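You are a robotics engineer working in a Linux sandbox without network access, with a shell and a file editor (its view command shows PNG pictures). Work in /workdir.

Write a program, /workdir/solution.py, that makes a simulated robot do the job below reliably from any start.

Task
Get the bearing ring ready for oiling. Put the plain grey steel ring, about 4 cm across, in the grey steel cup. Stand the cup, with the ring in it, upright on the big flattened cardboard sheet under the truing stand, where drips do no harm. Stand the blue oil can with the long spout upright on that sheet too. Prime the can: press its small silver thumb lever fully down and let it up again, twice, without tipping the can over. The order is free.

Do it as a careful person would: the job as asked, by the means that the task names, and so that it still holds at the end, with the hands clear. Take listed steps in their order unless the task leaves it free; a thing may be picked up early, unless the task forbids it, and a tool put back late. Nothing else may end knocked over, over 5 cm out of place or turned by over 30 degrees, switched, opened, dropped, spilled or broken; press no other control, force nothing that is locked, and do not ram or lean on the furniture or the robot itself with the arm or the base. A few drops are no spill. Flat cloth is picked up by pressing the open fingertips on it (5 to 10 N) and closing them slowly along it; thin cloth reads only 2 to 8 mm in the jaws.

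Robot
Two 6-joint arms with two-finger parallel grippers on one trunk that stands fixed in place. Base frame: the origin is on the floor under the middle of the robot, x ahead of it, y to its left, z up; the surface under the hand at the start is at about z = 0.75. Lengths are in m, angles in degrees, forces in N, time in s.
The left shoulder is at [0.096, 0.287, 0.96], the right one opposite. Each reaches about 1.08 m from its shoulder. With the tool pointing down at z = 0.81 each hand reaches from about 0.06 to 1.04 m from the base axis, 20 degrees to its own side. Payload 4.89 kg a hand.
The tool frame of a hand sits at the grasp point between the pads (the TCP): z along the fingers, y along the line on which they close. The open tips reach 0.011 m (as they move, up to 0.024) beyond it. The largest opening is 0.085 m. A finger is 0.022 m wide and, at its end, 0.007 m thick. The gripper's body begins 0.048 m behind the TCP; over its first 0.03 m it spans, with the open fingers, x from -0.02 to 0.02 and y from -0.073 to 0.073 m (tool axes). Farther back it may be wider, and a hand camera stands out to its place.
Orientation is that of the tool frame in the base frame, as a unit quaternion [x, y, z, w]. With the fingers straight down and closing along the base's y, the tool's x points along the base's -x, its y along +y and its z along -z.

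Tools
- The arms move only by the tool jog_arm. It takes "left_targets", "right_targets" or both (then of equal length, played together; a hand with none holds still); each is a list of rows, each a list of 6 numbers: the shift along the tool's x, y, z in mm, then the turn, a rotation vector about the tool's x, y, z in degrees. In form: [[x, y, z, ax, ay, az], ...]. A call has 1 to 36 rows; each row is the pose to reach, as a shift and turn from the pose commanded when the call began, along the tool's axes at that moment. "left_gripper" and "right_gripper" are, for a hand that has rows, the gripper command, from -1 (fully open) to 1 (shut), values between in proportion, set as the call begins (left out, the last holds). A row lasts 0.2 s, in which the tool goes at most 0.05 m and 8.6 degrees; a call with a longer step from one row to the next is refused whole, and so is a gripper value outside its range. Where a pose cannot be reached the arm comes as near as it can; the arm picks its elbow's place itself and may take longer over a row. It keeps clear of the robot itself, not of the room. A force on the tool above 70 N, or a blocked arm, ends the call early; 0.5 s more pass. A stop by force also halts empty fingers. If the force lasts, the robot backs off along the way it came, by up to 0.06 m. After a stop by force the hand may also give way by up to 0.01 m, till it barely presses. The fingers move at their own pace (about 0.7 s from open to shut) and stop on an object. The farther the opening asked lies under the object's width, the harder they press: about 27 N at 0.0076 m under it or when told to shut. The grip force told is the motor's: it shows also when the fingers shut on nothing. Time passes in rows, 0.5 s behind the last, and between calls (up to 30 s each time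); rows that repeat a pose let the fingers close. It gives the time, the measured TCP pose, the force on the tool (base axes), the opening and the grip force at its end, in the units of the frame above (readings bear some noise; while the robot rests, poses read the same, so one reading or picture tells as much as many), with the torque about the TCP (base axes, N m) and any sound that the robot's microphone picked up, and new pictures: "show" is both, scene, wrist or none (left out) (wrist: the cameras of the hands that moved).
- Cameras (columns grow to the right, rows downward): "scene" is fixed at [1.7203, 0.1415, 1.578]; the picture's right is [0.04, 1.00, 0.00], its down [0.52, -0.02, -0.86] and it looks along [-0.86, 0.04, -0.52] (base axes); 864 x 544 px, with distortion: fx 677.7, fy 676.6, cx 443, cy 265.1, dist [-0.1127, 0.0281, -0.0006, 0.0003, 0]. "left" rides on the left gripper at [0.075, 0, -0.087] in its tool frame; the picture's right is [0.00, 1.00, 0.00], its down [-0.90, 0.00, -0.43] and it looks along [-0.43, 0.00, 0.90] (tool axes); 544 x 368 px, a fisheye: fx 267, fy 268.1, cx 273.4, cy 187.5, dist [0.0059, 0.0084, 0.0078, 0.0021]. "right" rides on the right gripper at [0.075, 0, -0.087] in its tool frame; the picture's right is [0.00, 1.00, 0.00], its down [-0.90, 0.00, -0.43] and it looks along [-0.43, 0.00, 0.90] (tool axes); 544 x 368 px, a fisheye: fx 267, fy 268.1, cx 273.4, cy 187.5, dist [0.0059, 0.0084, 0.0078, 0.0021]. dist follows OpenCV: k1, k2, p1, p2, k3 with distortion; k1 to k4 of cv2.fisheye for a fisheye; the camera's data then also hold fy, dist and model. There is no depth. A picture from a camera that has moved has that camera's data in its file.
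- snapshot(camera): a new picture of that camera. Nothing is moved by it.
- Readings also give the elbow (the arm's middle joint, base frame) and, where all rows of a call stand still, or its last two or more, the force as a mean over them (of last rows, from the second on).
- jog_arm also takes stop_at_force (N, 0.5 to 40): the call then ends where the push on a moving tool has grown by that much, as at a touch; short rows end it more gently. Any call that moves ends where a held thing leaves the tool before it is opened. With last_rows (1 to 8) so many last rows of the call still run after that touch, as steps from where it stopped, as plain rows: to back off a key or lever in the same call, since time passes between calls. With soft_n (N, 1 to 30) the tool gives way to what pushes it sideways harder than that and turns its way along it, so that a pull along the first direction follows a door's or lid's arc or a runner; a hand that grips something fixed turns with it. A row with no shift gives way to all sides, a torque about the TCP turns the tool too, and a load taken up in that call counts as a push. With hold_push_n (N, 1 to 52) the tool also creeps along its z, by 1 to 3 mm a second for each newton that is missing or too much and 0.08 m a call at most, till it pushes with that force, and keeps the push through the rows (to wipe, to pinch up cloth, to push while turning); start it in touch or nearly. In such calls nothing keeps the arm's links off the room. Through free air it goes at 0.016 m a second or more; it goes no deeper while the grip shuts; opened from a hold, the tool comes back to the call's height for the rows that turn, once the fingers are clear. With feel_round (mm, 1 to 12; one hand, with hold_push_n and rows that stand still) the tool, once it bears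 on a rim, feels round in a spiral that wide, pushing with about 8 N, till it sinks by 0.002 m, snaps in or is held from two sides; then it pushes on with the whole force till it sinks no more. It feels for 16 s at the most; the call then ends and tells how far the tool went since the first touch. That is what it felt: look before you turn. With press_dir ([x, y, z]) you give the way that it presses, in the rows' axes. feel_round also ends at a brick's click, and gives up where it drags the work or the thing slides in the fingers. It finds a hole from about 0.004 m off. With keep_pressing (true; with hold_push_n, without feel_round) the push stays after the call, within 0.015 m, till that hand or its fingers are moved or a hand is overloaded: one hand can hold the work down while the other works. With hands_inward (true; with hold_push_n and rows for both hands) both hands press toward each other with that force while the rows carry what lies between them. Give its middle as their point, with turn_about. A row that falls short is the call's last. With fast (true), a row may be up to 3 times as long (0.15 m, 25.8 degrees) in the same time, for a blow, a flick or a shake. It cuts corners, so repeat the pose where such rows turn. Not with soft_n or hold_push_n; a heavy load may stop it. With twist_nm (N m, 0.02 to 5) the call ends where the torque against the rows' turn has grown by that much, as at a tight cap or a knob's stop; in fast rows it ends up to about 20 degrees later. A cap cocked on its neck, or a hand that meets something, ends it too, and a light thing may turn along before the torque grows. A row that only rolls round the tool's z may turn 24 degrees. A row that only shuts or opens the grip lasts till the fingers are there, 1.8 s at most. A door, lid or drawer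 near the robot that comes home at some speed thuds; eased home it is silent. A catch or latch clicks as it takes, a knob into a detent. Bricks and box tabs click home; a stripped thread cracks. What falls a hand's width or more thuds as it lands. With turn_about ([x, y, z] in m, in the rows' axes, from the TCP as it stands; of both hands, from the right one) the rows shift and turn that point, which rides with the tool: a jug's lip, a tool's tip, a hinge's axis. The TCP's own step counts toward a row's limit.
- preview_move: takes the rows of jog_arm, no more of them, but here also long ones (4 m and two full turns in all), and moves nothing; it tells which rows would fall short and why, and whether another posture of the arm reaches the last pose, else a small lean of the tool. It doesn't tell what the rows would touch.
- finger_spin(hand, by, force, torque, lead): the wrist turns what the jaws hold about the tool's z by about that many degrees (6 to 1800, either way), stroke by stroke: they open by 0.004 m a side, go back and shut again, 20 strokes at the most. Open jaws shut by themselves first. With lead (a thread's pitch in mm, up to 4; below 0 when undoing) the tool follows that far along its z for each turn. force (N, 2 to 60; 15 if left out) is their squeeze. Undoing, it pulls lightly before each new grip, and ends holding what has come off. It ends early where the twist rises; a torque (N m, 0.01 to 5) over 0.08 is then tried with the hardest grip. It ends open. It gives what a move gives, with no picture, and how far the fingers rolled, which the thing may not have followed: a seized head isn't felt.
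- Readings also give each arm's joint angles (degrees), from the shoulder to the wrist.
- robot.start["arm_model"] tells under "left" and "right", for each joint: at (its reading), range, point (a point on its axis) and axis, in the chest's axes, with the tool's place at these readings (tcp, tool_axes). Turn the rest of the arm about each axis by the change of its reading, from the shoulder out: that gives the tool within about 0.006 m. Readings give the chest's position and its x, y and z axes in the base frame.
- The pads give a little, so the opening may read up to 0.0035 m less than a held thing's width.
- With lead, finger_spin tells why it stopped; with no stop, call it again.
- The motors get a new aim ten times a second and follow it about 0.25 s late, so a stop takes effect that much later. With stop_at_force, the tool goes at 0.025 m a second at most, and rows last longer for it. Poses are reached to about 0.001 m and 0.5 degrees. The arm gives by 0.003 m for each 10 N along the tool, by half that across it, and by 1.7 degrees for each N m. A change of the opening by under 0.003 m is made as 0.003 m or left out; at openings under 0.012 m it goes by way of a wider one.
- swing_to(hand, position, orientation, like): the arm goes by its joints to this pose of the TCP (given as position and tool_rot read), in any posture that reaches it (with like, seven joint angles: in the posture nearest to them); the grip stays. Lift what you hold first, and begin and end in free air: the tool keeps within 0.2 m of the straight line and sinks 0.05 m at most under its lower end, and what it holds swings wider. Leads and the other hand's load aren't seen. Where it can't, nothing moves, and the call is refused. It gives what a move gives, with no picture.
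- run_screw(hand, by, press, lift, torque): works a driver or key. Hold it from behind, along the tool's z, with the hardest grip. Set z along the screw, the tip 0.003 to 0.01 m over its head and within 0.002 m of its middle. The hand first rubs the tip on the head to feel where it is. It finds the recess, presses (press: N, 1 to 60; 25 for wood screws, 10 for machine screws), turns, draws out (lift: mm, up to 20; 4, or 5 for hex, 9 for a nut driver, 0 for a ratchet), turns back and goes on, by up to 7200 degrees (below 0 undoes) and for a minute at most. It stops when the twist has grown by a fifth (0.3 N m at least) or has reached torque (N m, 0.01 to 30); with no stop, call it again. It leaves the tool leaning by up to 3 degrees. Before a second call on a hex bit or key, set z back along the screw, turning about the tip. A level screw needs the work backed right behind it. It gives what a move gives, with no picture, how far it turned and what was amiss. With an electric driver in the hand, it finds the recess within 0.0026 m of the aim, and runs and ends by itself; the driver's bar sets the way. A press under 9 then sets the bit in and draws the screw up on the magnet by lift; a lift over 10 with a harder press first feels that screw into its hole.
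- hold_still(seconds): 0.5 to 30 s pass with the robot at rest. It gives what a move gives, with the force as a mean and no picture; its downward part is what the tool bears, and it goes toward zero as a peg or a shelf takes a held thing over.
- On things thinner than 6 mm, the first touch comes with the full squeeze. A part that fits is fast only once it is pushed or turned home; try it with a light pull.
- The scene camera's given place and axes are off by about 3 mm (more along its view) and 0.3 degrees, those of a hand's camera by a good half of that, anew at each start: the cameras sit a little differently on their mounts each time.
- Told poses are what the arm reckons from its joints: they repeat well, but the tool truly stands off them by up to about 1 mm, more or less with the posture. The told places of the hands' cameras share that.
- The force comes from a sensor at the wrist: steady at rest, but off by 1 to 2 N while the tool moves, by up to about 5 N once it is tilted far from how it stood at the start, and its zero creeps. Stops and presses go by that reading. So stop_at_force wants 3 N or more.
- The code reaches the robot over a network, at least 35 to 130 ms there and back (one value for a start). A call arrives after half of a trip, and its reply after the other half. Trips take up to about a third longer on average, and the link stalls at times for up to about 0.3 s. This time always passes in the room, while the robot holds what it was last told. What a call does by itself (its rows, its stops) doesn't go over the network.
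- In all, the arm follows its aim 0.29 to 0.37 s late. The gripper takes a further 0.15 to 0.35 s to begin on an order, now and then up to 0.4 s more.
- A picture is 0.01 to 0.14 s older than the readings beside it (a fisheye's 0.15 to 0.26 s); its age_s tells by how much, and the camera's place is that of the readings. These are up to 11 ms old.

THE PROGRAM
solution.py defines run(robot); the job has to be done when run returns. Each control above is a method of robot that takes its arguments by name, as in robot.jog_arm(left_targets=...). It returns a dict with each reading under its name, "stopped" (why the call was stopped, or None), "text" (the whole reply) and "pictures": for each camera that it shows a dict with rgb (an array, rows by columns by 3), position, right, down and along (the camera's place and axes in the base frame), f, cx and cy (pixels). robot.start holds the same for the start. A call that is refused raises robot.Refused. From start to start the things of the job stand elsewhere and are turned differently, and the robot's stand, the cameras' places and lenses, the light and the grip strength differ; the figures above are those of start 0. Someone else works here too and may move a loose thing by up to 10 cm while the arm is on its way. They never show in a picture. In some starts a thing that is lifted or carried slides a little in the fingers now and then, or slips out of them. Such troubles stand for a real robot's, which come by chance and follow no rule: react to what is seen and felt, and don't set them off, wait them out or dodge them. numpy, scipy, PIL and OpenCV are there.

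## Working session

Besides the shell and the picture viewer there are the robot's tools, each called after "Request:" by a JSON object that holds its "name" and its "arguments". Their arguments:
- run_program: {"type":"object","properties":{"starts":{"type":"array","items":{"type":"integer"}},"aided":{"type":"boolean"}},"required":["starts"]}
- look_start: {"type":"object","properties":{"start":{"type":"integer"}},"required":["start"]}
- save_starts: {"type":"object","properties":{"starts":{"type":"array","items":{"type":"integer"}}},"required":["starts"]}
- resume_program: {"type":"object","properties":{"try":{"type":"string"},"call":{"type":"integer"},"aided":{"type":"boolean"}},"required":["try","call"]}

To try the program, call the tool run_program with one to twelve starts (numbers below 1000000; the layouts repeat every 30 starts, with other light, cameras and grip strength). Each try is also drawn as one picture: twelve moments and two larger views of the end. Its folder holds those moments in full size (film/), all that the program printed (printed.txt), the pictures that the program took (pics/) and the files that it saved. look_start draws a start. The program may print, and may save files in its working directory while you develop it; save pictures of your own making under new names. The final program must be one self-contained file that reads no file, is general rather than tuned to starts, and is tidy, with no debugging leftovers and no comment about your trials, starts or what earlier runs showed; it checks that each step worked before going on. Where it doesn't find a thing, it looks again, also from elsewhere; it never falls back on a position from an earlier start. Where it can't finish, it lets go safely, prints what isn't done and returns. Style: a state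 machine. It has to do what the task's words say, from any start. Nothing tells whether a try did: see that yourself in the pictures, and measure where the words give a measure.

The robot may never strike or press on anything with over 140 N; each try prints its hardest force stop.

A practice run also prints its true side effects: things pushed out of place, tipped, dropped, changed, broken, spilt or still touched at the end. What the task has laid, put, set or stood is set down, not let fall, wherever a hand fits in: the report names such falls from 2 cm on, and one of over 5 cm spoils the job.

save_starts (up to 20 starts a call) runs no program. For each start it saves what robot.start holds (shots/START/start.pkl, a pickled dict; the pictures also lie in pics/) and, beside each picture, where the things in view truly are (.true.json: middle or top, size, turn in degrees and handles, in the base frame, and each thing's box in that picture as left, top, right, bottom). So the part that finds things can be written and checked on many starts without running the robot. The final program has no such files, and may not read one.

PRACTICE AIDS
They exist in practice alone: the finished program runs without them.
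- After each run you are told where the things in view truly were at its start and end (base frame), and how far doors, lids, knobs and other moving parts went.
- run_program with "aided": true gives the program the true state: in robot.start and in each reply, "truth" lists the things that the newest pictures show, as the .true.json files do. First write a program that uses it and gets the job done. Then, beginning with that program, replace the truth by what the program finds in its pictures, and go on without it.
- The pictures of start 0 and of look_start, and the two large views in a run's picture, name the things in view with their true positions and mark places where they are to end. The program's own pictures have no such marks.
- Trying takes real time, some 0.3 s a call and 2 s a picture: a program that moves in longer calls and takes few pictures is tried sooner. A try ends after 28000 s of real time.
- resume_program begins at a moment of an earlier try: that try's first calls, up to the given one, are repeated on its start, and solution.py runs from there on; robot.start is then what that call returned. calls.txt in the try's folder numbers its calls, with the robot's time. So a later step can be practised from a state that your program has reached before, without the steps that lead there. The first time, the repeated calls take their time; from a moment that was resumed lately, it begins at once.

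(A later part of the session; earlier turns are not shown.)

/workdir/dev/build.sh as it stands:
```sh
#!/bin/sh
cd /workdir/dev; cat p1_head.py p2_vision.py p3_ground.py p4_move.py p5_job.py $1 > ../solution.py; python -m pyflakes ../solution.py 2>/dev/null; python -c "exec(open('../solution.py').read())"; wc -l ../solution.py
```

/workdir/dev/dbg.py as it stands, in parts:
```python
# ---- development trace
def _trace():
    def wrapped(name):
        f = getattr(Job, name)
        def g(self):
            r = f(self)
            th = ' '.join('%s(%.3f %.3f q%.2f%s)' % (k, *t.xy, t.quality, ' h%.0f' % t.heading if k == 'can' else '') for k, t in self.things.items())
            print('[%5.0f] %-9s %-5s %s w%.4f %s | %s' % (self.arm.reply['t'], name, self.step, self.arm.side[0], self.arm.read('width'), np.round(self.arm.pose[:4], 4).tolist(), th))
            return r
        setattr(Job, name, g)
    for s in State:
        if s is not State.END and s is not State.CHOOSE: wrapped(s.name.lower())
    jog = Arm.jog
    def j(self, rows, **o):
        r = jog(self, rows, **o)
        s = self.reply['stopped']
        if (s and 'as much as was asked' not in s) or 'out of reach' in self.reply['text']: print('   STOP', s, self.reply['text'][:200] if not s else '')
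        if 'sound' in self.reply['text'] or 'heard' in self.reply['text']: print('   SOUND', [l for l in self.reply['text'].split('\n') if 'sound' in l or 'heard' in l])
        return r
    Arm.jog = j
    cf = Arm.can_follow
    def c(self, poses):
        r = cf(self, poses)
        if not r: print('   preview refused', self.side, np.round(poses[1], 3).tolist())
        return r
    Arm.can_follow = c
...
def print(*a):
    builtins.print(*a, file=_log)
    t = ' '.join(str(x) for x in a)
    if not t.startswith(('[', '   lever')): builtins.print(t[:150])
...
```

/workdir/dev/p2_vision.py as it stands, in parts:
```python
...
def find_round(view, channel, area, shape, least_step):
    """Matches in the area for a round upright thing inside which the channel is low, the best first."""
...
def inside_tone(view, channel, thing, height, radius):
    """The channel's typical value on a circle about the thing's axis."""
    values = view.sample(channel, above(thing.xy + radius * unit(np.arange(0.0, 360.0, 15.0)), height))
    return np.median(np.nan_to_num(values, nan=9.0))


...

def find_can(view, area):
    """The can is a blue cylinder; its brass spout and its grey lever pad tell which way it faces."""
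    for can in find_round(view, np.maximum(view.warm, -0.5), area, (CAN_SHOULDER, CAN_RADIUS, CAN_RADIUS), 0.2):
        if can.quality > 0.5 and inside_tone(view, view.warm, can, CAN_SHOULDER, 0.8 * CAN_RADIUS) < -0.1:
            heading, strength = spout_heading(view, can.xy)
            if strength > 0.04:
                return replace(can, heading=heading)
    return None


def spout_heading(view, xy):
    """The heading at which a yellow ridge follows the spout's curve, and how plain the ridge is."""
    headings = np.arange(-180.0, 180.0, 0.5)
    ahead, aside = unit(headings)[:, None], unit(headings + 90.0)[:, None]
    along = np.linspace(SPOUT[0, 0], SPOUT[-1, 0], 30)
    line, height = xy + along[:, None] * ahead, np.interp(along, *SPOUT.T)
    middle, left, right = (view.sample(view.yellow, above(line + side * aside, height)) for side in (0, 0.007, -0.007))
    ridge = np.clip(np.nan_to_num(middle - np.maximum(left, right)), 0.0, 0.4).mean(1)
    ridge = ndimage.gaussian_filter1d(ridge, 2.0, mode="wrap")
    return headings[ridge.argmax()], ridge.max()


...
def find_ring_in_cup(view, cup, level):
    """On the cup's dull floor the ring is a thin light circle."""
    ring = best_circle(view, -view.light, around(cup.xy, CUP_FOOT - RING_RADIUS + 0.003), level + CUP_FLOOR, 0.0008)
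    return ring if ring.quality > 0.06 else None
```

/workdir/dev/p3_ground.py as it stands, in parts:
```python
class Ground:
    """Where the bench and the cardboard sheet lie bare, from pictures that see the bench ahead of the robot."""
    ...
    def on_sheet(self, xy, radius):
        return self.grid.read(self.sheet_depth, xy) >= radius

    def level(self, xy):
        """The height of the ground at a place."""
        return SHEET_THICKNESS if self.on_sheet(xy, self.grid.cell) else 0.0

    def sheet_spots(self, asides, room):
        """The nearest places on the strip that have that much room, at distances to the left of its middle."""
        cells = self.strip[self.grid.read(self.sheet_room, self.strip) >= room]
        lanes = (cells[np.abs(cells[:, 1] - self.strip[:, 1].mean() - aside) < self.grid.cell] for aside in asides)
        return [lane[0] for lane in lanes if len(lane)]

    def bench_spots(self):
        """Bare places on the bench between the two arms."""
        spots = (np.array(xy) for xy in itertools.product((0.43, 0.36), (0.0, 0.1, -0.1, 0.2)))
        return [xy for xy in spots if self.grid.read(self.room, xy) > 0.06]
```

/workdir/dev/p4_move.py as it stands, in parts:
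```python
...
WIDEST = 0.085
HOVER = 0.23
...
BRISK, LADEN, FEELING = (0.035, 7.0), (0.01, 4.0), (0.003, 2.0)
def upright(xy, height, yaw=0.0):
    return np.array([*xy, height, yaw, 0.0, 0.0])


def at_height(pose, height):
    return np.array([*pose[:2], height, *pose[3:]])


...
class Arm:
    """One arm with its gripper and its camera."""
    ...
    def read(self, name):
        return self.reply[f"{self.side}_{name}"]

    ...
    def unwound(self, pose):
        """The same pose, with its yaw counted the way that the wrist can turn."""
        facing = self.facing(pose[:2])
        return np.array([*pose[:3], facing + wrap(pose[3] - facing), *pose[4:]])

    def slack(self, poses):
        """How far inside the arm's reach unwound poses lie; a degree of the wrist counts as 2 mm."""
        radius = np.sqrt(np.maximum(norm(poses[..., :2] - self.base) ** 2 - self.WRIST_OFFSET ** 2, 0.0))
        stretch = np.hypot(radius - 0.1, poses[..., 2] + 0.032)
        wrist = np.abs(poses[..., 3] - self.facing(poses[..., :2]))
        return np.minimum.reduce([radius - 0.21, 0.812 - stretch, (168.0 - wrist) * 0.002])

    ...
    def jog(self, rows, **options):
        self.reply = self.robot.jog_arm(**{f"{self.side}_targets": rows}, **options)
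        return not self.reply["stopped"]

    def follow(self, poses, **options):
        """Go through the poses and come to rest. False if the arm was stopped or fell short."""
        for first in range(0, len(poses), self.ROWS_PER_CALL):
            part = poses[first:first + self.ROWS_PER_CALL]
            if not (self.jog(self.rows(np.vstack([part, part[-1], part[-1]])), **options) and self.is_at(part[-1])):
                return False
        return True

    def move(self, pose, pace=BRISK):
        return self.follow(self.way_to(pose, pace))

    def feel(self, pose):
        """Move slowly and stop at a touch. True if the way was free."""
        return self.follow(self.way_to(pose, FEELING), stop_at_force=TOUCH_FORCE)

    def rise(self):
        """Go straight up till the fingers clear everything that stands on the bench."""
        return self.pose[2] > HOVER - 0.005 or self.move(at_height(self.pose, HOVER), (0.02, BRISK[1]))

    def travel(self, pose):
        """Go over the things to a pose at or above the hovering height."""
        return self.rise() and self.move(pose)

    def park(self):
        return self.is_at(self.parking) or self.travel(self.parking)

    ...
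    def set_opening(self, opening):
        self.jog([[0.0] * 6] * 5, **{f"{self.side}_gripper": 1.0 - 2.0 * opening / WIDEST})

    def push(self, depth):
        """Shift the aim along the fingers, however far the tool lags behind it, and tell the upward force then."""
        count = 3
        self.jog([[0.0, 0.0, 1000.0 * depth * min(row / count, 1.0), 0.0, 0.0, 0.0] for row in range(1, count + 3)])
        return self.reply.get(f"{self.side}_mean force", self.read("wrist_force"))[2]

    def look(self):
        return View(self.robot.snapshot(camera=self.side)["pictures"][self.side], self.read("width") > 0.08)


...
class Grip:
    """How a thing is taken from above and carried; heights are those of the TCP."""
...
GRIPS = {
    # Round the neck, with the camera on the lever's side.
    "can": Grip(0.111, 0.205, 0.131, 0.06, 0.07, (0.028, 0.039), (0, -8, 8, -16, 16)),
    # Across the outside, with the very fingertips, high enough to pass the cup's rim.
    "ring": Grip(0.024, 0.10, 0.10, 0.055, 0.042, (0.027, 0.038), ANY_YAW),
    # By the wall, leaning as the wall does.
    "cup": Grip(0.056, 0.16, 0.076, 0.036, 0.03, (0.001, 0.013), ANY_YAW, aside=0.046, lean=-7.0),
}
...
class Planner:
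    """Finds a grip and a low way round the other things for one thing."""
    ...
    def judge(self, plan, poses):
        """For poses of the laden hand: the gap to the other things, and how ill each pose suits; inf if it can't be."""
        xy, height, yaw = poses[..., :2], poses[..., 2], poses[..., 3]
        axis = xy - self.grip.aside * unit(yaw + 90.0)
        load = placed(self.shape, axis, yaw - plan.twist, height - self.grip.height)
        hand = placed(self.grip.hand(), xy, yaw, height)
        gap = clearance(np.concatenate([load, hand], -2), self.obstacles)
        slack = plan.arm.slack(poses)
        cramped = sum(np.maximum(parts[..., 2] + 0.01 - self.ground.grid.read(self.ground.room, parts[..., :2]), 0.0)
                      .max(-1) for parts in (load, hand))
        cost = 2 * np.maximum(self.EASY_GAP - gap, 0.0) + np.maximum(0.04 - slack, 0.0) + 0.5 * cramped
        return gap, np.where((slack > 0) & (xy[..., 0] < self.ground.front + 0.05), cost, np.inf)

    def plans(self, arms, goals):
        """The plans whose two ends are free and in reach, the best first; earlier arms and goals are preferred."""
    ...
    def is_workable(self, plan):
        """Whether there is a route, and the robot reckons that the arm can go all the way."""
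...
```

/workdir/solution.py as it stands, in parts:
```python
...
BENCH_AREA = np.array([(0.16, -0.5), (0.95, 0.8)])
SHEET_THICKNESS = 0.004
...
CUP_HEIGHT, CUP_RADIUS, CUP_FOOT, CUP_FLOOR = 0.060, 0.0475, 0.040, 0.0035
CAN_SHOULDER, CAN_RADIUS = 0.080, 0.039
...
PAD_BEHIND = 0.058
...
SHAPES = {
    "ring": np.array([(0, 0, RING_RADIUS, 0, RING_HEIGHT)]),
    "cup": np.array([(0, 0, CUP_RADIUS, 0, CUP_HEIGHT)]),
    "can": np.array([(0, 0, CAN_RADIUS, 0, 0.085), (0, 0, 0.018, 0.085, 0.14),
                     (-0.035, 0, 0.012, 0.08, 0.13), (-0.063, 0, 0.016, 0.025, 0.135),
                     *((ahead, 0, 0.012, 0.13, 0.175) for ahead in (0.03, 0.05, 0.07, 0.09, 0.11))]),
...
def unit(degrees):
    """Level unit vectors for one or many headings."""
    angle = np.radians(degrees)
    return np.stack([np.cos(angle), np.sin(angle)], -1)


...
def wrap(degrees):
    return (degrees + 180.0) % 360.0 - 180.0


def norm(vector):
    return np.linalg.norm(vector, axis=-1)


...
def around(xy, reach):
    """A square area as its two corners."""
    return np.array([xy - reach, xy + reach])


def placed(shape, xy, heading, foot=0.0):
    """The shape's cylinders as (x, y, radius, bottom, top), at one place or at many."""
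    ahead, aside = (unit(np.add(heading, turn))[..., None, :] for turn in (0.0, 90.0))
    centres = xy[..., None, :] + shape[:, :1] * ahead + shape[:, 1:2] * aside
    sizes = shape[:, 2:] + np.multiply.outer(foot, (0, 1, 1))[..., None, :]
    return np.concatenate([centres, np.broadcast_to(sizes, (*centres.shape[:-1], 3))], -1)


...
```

View /workdir/view/a.png

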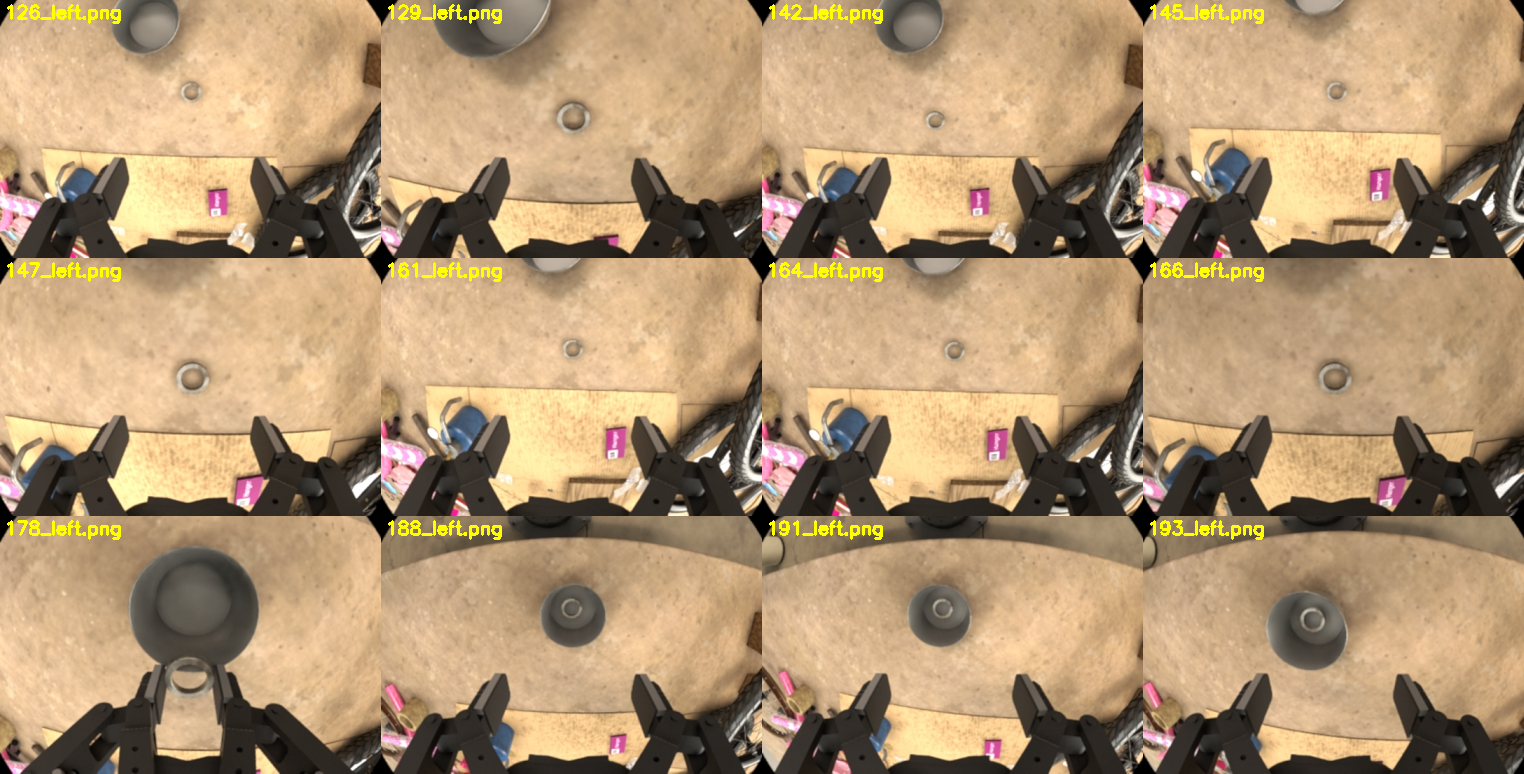

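```bash
cd /workdir/dev; python - <<'E'
s=open('p2_vision.py').read()
old=s[s.index('def find_can(view'):s.index('def spout_heading')]
new='''def can_bodies(view, area):
    """Blue cylinders of the can's size, the best match first."""
    fits = find_round(view, np.maximum(view.warm, -0.5), area, (CAN_SHOULDER, CAN_RADIUS, CAN_RADIUS), 0.2)
    return [fit for fit in fits
            if fit.quality > 0.5 and inside_tone(view, view.warm, fit, CAN_SHOULDER, 0.8 * CAN_RADIUS) < -0.1]


def find_can(view, area):
    """The can is a blue cylinder with a brass spout, which tells the way it faces."""
    for can in can_bodies(view, area):
        heading, strength = spout_heading(view, can.xy)
        if strength > 0.04:
            return replace(can, heading=heading)
    return None


'''
s=s.replace(old,new); open('p2_vision.py','w').write(s)

s=open('p4_move.py').read()
old=s[s.index('    def push(self'):s.index('    def look(self')]
new='''    def push(self, depth, rows):
        """Shift the aim along the fingers, however far the tool lags behind it, and tell the upward force then."""
        self.jog([[0.0, 0.0, 1000.0 * depth * min(row / rows, 1.0), 0.0, 0.0, 0.0] for row in range(1, rows + 3)])
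        return self.reply.get(f"{self.side}_mean force", self.read("wrist_force"))[2]

'''
s=s.replace(old,new)
s=s.replace('Grip(0.111, 0.205, 0.131, 0.06, 0.07,','Grip(0.111, 0.195, 0.131, WIDEST, WIDEST,')
s=s.replace('Grip(0.024, 0.10, 0.10, 0.055','Grip(0.024, 0.08, 0.105, 0.055')
s=s.replace('Grip(0.056, 0.16, 0.076','Grip(0.056, 0.14, 0.076')
open('p4_move.py','w').write(s)
E
cat > p5_job.py <<'E'
# ---------------------------------------------------------------- the job

class State(Enum):
    SURVEY = auto()
    CHOOSE = auto()
    PLAN = auto()
    AIM = auto()
    GRASP = auto()
    CARRY = auto()
    ALIGN = auto()
    SET_DOWN = auto()
    LET_GO = auto()
    CHECK = auto()
    AIM_AT_LEVER = auto()
    PRESS = auto()
    INSPECT = auto()
    FINISH = auto()
    END = auto()


STEPS = {
    "can": "stand the oil can on the sheet",
    "prime": "press the oil can's lever twice",
    "ring": "put the ring in the cup",
    "cup": "stand the cup on the sheet",
}
PRESSES = 2
MOST_SETBACKS = 10
# Rounds of places to look from, as (arm, x, y, height, tilt); each new survey takes the next round.
VANTAGES = (
    (("right", 0.45, -0.10, 0.40, -20), ("right", 0.42, -0.10, 0.40, 12),
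     ("left", 0.45, 0.36, 0.40, -20), ("left", 0.42, 0.36, 0.40, 12)),
    (("right", 0.42, -0.25, 0.36, 5), ("right", 0.42, 0.02, 0.36, 5),
     ("left", 0.42, 0.25, 0.36, 5), ("left", 0.42, 0.50, 0.36, 5)),
    (("right", 0.50, -0.15, 0.45, -10), ("right", 0.36, 0.10, 0.32, 10),
     ("left", 0.50, 0.10, 0.45, -10), ("left", 0.50, 0.45, 0.45, -10)),
)
# Places along the sheet's near edge, to the left of its bare middle, in order of preference; and the room needed.
SPOTS = {"can": ((-0.06, -0.03, -0.09), 0.08), "cup": ((0.10, 0.12, 0.07, -0.06, -0.09), 0.07)}
# Heights of the TCP over the can's foot with the shut fingers on the lever's pad, and the most force it is given.
LEVER_CLEAR, LEVER_UP, LEVER_DOWN, LEVER_FORCE = 0.162, 0.153, 0.1355, 62.0
# Height of the TCP at which the finger links meet the cup's rim, with the ring close over the cup's floor.
RING_IN_CUP = 0.04


class Job:
    """The state machine: each state is the method of that name, which returns the next state."""

    def __init__(self, robot):
        self.robot = robot
        self.arms = {side: Arm(robot, side) for side in ("left", "right")}
        self.arm = self.arms["left"]
        self.things, self.ground = {}, None
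        self.vantages = itertools.cycle(VANTAGES)
        self.step, self.chosen, self.holding = "can", None, False
        self.presses, self.inspected = 0, False
        self.setbacks, self.postponed = Counter(), Counter()

    def run(self):
        state = State.SURVEY
        while state is not State.END:
            try:
                state = getattr(self, state.name.lower())()
            except self.robot.Refused as refusal:
                self.setback(f"the robot refused a call ({refusal})")
                state = State.END if state is State.FINISH else State.FINISH
        for step in self.undone():
            print("Not done:", STEPS[step])
        if not self.undone():
            print("The ring is in the cup, the cup and the oil can stand on the sheet, and the can is primed.")

    # ---- what is known

    def stands_on_sheet(self, name):
        return (name in self.things and self.ground is not None
                and self.ground.on_sheet(self.things[name].xy, SHAPES[name][0, 2] + 0.005))

    def is_over_cup(self, xy, margin=0.0):
        return "cup" in self.things and norm(xy - self.things["cup"].xy) < CUP_FOOT + margin

    def ring_is_in_cup(self):
        return "ring" in self.things and self.is_over_cup(self.things["ring"].xy)

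    def undone(self):
        done = {"can": self.stands_on_sheet("can"), "prime": self.presses >= PRESSES,
                "ring": self.ring_is_in_cup(), "cup": self.stands_on_sheet("cup")}
        return [step for step in STEPS if not done[step]]

    def cylinders(self, names):
        return np.vstack([np.empty((0, 5))] + [placed(SHAPES[name], thing.xy, thing.heading)
                                               for name, thing in self.things.items() if name in names])

    def planner(self):
        load = {"cup", "ring"} if self.step == "cup" and self.ring_is_in_cup() else {self.step}
        return Planner(self.step, self.things[self.step], self.cylinders(set(SHAPES) - load), self.ground)

    def has_hold(self):
        least, most = GRIPS[self.step].holds
        return least < self.arm.read("width") < most

    def note(self, name, thing):
        if thing:
            self.things[name] = thing
        else:
            self.things.pop(name, None)

    def setback(self, reason, weight=1):
        print(f"While trying to {STEPS[self.step]}: {reason}.")
        self.setbacks[self.step] += weight

    # ---- ways of looking and reaching

    def use(self, arm):
        """Work with this arm, the other one being out of the way."""
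        self.arm = arm
        for other in self.arms.values():
            if other is not arm:
                other.park()

    def observe(self, name, xy):
        """Look for the thing about a place and note where it is; a ring in the cup is noted along with the cup."""
        view, had_ring = self.arm.look(), self.ring_is_in_cup()
        thing = FINDERS[name](view, around(xy, 0.14))
        self.note(name, thing)
        if name == "cup" and not self.holding:
            ring = thing and find_ring_in_cup(view, thing, self.ground.level(thing.xy))
            if ring or had_ring:
                self.note("ring", ring)
        return thing

    def visit(self, name):
        """Look at a known thing from straight above, with an arm that reaches it easily."""
        thing = self.things[name]
        pose = upright(thing.xy, HOVER, thing.heading)
        self.use(max(self.arms.values(), key=lambda arm: min(arm.slack(arm.unwound(pose)), 0.03)
                     + 0.001 * (arm is self.arm)))
        self.arm.travel(pose)
        return self.observe(name, thing.xy)

    def reach_for_can(self, pick):
        """Go down past the spout in stages, since a finger on it would tip the can before the touch is felt."""
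        for height in (0.16, 0.125):
            if not self.arm.feel(at_height(pick, height)):
                return False
            if not any(norm(body.xy - pick[:2]) < 0.012 for body in can_bodies(self.arm.look(), around(pick[:2], 0.03))):
                return False
        return self.arm.feel(pick)

    def reach_for_ring(self, pick):
        """The fingertips reach farther as they shut, so their height is taken from a touch on the ground."""
        touched = not self.arm.feel(at_height(pick, pick[2] - 0.012)) and self.arm.pose[2] < pick[2]
        return touched and self.arm.move(at_height(pick, self.arm.pose[2] + 0.0045), FEELING)

    # ---- states

    def survey(self):
        """Look over the bench from several places for whatever is missing."""
        views = []
        for side, x, y, height, tilt in next(self.vantages):
            self.use(self.arms[side])
            self.arm.travel(np.array([x, y, height, 0.0, tilt, 0.0]))
            views.append(self.arm.look())
        for name in set(FINDERS) - set(self.things):
            sightings = [(FINDERS[name](view, BENCH_AREA), view.eye[:2]) for view in views]
            ranked = [(thing.quality / (1 + norm(thing.xy - eye)), thing) for thing, eye in sightings if thing]
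            self.note(name, max(ranked, key=lambda entry: entry[0], default=(0, None))[1])
        if self.ground is None:
            ground = Ground(views, self.cylinders(SHAPES))
            self.ground = ground if ground.has_sheet else None
        if self.ground and "cup" in self.things and "ring" not in self.things:
            self.visit("cup")
        return State.CHOOSE

    def choose(self):
        """Take up the first step that is still open, after a survey if something that it needs is missing."""
        steps = [step for step in self.undone() if self.setbacks[step] < MOST_SETBACKS
                 and (step != "prime" or self.stands_on_sheet("can"))]
        if not steps:
            return State.FINISH if self.inspected or self.undone() else State.INSPECT
        self.step, self.inspected = min(steps, key=self.postponed.__getitem__), False
        needed = ["can", "cup"] + ["ring"] * (self.step == "ring")
        missing = [name for name in needed if name not in self.things] + ["sheet"] * (self.ground is None)
        if missing:
            self.setback(f"the {missing[0]} has to be looked for again", 2)
            given_up = self.setbacks[self.step] >= MOST_SETBACKS and missing != ["ring"]
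            return State.FINISH if given_up else State.SURVEY
        return State.AIM_AT_LEVER if self.step == "prime" else State.PLAN

    def plan(self):
        """Choose arm, grip and goal. Where no arm can do it all, one brings the thing to where the other reaches."""
        planner = self.planner()
        goals = [self.things["cup"].xy] if self.step == "ring" else self.ground.sheet_spots(*SPOTS[self.step])
        relays = [xy for xy in self.ground.bench_spots() if norm(xy - planner.thing.xy) > 0.12]
        arms = sorted(self.arms.values(), key=lambda arm: arm is not self.arm)
        for places in (goals, relays):
            for plan in planner.plans(arms, places)[:40]:
                self.use(plan.arm)
                if planner.is_workable(plan):
                    self.chosen = plan
                    return State.AIM
        self.setback("there is no free way", 2)
        self.postponed[self.step] += 1
        return State.CHOOSE

    def aim(self):
        """Come down over the thing, making sure on the way that it is where it was seen."""
        for go, height in ((self.arm.travel, HOVER), (self.arm.feel, GRIPS[self.step].look_from)):
            before = self.things[self.step]
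            if not go(self.planner().pick(self.chosen, height)):
                self.setback("the arm did not get over it")
                return State.CHOOSE
            thing = self.observe(self.step, before.xy)
            if not thing or norm(thing.xy - before.xy) > 0.015 or abs(wrap(thing.heading - before.heading)) > 6.0:
                self.setback("it is not where it was seen before")
                return State.CHOOSE
        return State.GRASP

    def grasp(self):
        """Feel the way down, shut the fingers and check their width."""
        arm, grip, pick = self.arm, GRIPS[self.step], self.planner().pick(self.chosen)
        reach = {"can": self.reach_for_can, "ring": self.reach_for_ring, "cup": arm.feel}[self.step]
        arm.set_opening(grip.opening)
        if not (arm.move(at_height(pick, grip.look_from)) and reach(pick)):
            self.setback("on the way down it was not where it should be")
            return State.LET_GO
        arm.set_opening(0.0)
        if not self.has_hold():
            self.setback("the fingers did not get hold of it")
            return State.LET_GO
        self.holding = True
        return State.CARRY

    def carry(self):
        """Lift the thing no more than needed and bring it over its goal."""
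        planner = self.planner()
        route = planner.route(self.chosen)
        lifted = route is not None and self.arm.move(planner.pick(self.chosen, planner.grip.carry_at), LADEN)
        arrived = lifted and self.has_hold() and self.arm.follow(route)
        if not self.has_hold():
            self.setback("it slipped out of the fingers")
            return State.LET_GO
        if not arrived:
            self.setback("the carry was cut short")
        return State.ALIGN if self.step == "ring" and self.is_over_cup(self.arm.pose[:2], 0.03) else State.SET_DOWN

    def align(self):
        """Look at the cup with the ring in hand and bring the ring over its middle; failing that, bring it back."""
        arm, height, yaw = self.arm, GRIPS["ring"].carry_at, self.chosen.goal_yaw
        expected, cup = self.things["cup"].xy, None
        for ahead in (0.04, -0.04, 0.12):
            pose = upright(expected + ahead * unit(yaw), height, yaw)
            if not cup and self.has_hold() and self.ground.is_short_of_stand(pose[:2]) and arm.move(pose, LADEN):
                cup = self.observe("cup", expected)
        if cup and norm(cup.xy - expected) > 0.015 and self.setbacks["ring"] < MOST_SETBACKS:
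            self.setback("the cup is not where it was seen before")
            return State.ALIGN
        if not (cup and arm.move(upright(cup.xy, height, yaw), LADEN)) and self.has_hold():
            self.setback("the cup is out of sight or out of reach")
            arm.move(self.planner().pick(self.chosen, height), LADEN)
        if not self.has_hold():
            self.setback("it slipped out of the fingers")
            return State.LET_GO
        return State.SET_DOWN

    def set_down(self):
        """Lower the thing till it, or the hand on the cup's rim, is felt to bear."""
        arm, start = self.arm, self.arm.pose
        arm.feel(at_height(start, GRIPS[self.step].height - 0.008))
        if self.step == "ring" and self.has_hold():
            if arm.pose[2] > RING_IN_CUP + 0.012 and "cup" in self.things and self.setbacks["ring"] < MOST_SETBACKS:
                self.setback("the hand did not go into the cup")
                arm.move(start, LADEN)
                return State.ALIGN
            # The finger links spread as they open, so they are taken off the rim first.
            arm.move(at_height(arm.pose, arm.pose[2] + 0.0015), FEELING)
        return State.LET_GO

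    def let_go(self):
        """Open the fingers where they are and draw them straight up."""
        self.arm.set_opening(max(GRIPS[self.step].release, self.arm.read("width")))
        self.holding = False
        self.arm.rise()
        self.arm.set_opening(WIDEST)
        return State.CHECK

    def check(self):
        """See where the thing is now."""
        pose = self.arm.pose
        xy = pose[:2] - GRIPS[self.step].aside * unit(pose[3] + 90.0)
        self.arm.travel(upright(xy, HOVER, pose[3]))
        if self.step == "ring" and self.is_over_cup(xy, 0.06):
            self.observe("cup", xy)
        if not (self.step == "ring" and self.ring_is_in_cup()):
            self.observe(self.step, xy)
        if self.step in self.undone():
            self.setbacks[self.step] += 0.5
        return State.CHOOSE

    def aim_at_lever(self):
        """Look at the can from close above and bring the shut fingers over the lever's pad."""
        before = self.things["can"]
        can = self.visit("can")
        if not can or norm(can.xy - before.xy) > 0.025 or not self.stands_on_sheet("can"):
            self.setback("the can is not where it was seen before")
            return State.CHOOSE
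        over_pad = upright(can.xy - PAD_BEHIND * unit(can.heading), HOVER, can.heading)
        self.arm.set_opening(0.0)
        if self.arm.move(over_pad) and self.arm.feel(at_height(over_pad, SHEET_THICKNESS + LEVER_CLEAR)):
            return State.PRESS
        self.setback("the fingers did not get to the lever")
        self.arm.rise()
        self.arm.set_opening(WIDEST)
        return State.CHOOSE

    def press(self):
        """Ease the lever down till it stands against its stop, then let it up and feel that it follows."""
        arm, stride = self.arm, 0.003
        unloaded, pushed = arm.push(0.0, 2), 0.0
        height, force, at_stop, astray = LEVER_CLEAR, 0.0, False, False
        while not (at_stop or astray):
            last_height, last_force = height, force
            force = arm.push(stride, 8 if height < LEVER_DOWN + 0.005 else 2) - unloaded
            height, pushed = arm.pose[2] - SHEET_THICKNESS, pushed + stride
            print("   lever %.4f %.1f" % (height, force))
            at_stop = height < LEVER_DOWN + 0.005 and last_height - height < 0.3 * stride and force > last_force + 4.0
            missed = height < LEVER_DOWN - 0.007 or (height < LEVER_UP - 0.007 and force < 1.5)
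            astray = missed or force > LEVER_FORCE or pushed > 0.07 or arm.reply["stopped"]
        followed = False
        for _ in range(math.ceil(pushed / (2 * stride))):
            force = arm.push(-2 * stride, 3) - unloaded
            print("   lever up %.4f %.1f" % (arm.pose[2] - SHEET_THICKNESS, force))
            followed = followed or (arm.pose[2] - SHEET_THICKNESS > LEVER_UP - 0.008 and force > 1.5)
        arm.rise()
        arm.set_opening(WIDEST)
        if not at_stop:
            self.setback("the lever's stop was not felt", 3)
        elif not followed:
            self.setback("the lever did not come up again", MOST_SETBACKS)
        else:
            self.presses += 1
        return State.CHOOSE

    def inspect(self):
        """A last look at the cup with the ring and at the can."""
        self.visit("cup")
        self.visit("can")
        self.inspected = True
        return State.CHOOSE

    def finish(self):
        """Put down whatever is still held and take both hands away."""
        if self.holding:
            self.arm.feel(at_height(self.arm.pose, GRIPS[self.step].height - 0.008))
            self.let_go()
        for arm in self.arms.values():
            arm.park()
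        return State.END


def run(robot):
    Job(robot).run()
E
python - <<'E'
s=open('p2_vision.py').read()
s+='''FINDERS = {"can": find_can, "cup": find_cup, "ring": find_ring}


'''
open('p2_vision.py','w').write(s)
s=open('p3_ground.py').read()
s=s.replace('''    def level(self, xy):''','''    def is_short_of_stand(self, xy):
        """Whether a hand there keeps clear of the truing stand and its wheel, which overhang the sheet farther in."""
        return xy[..., 0] < self.front + 0.05

    def level(self, xy):''')
open('p3_ground.py','w').write(s)
s=open('p4_move.py').read()
s=s.replace("(xy[..., 0] < self.ground.front + 0.05)","self.ground.is_short_of_stand(xy)")
open('p4_move.py','w').write(s)
s=open('dbg.py').read()
s=s.replace("_trace()\n\n","""_cb = can_bodies
def can_bodies(view, area):
    r = _cb(view, area)
    if norm(area[1]-area[0]) < 0.1: print('[ body', [(np.round((b.xy-area.mean(0))*1e3,1).tolist(), round(b.quality,2)) for b in r][:1])
    return r
_trace()

""")
open('dbg.py','w').write(s)
E
./build.sh dbg.py; grep -n "_cb" ../solution.py | head -3
```

```text
992 ../solution.py
975:_cb = can_bodies
977:    r = _cb(view, area)
```

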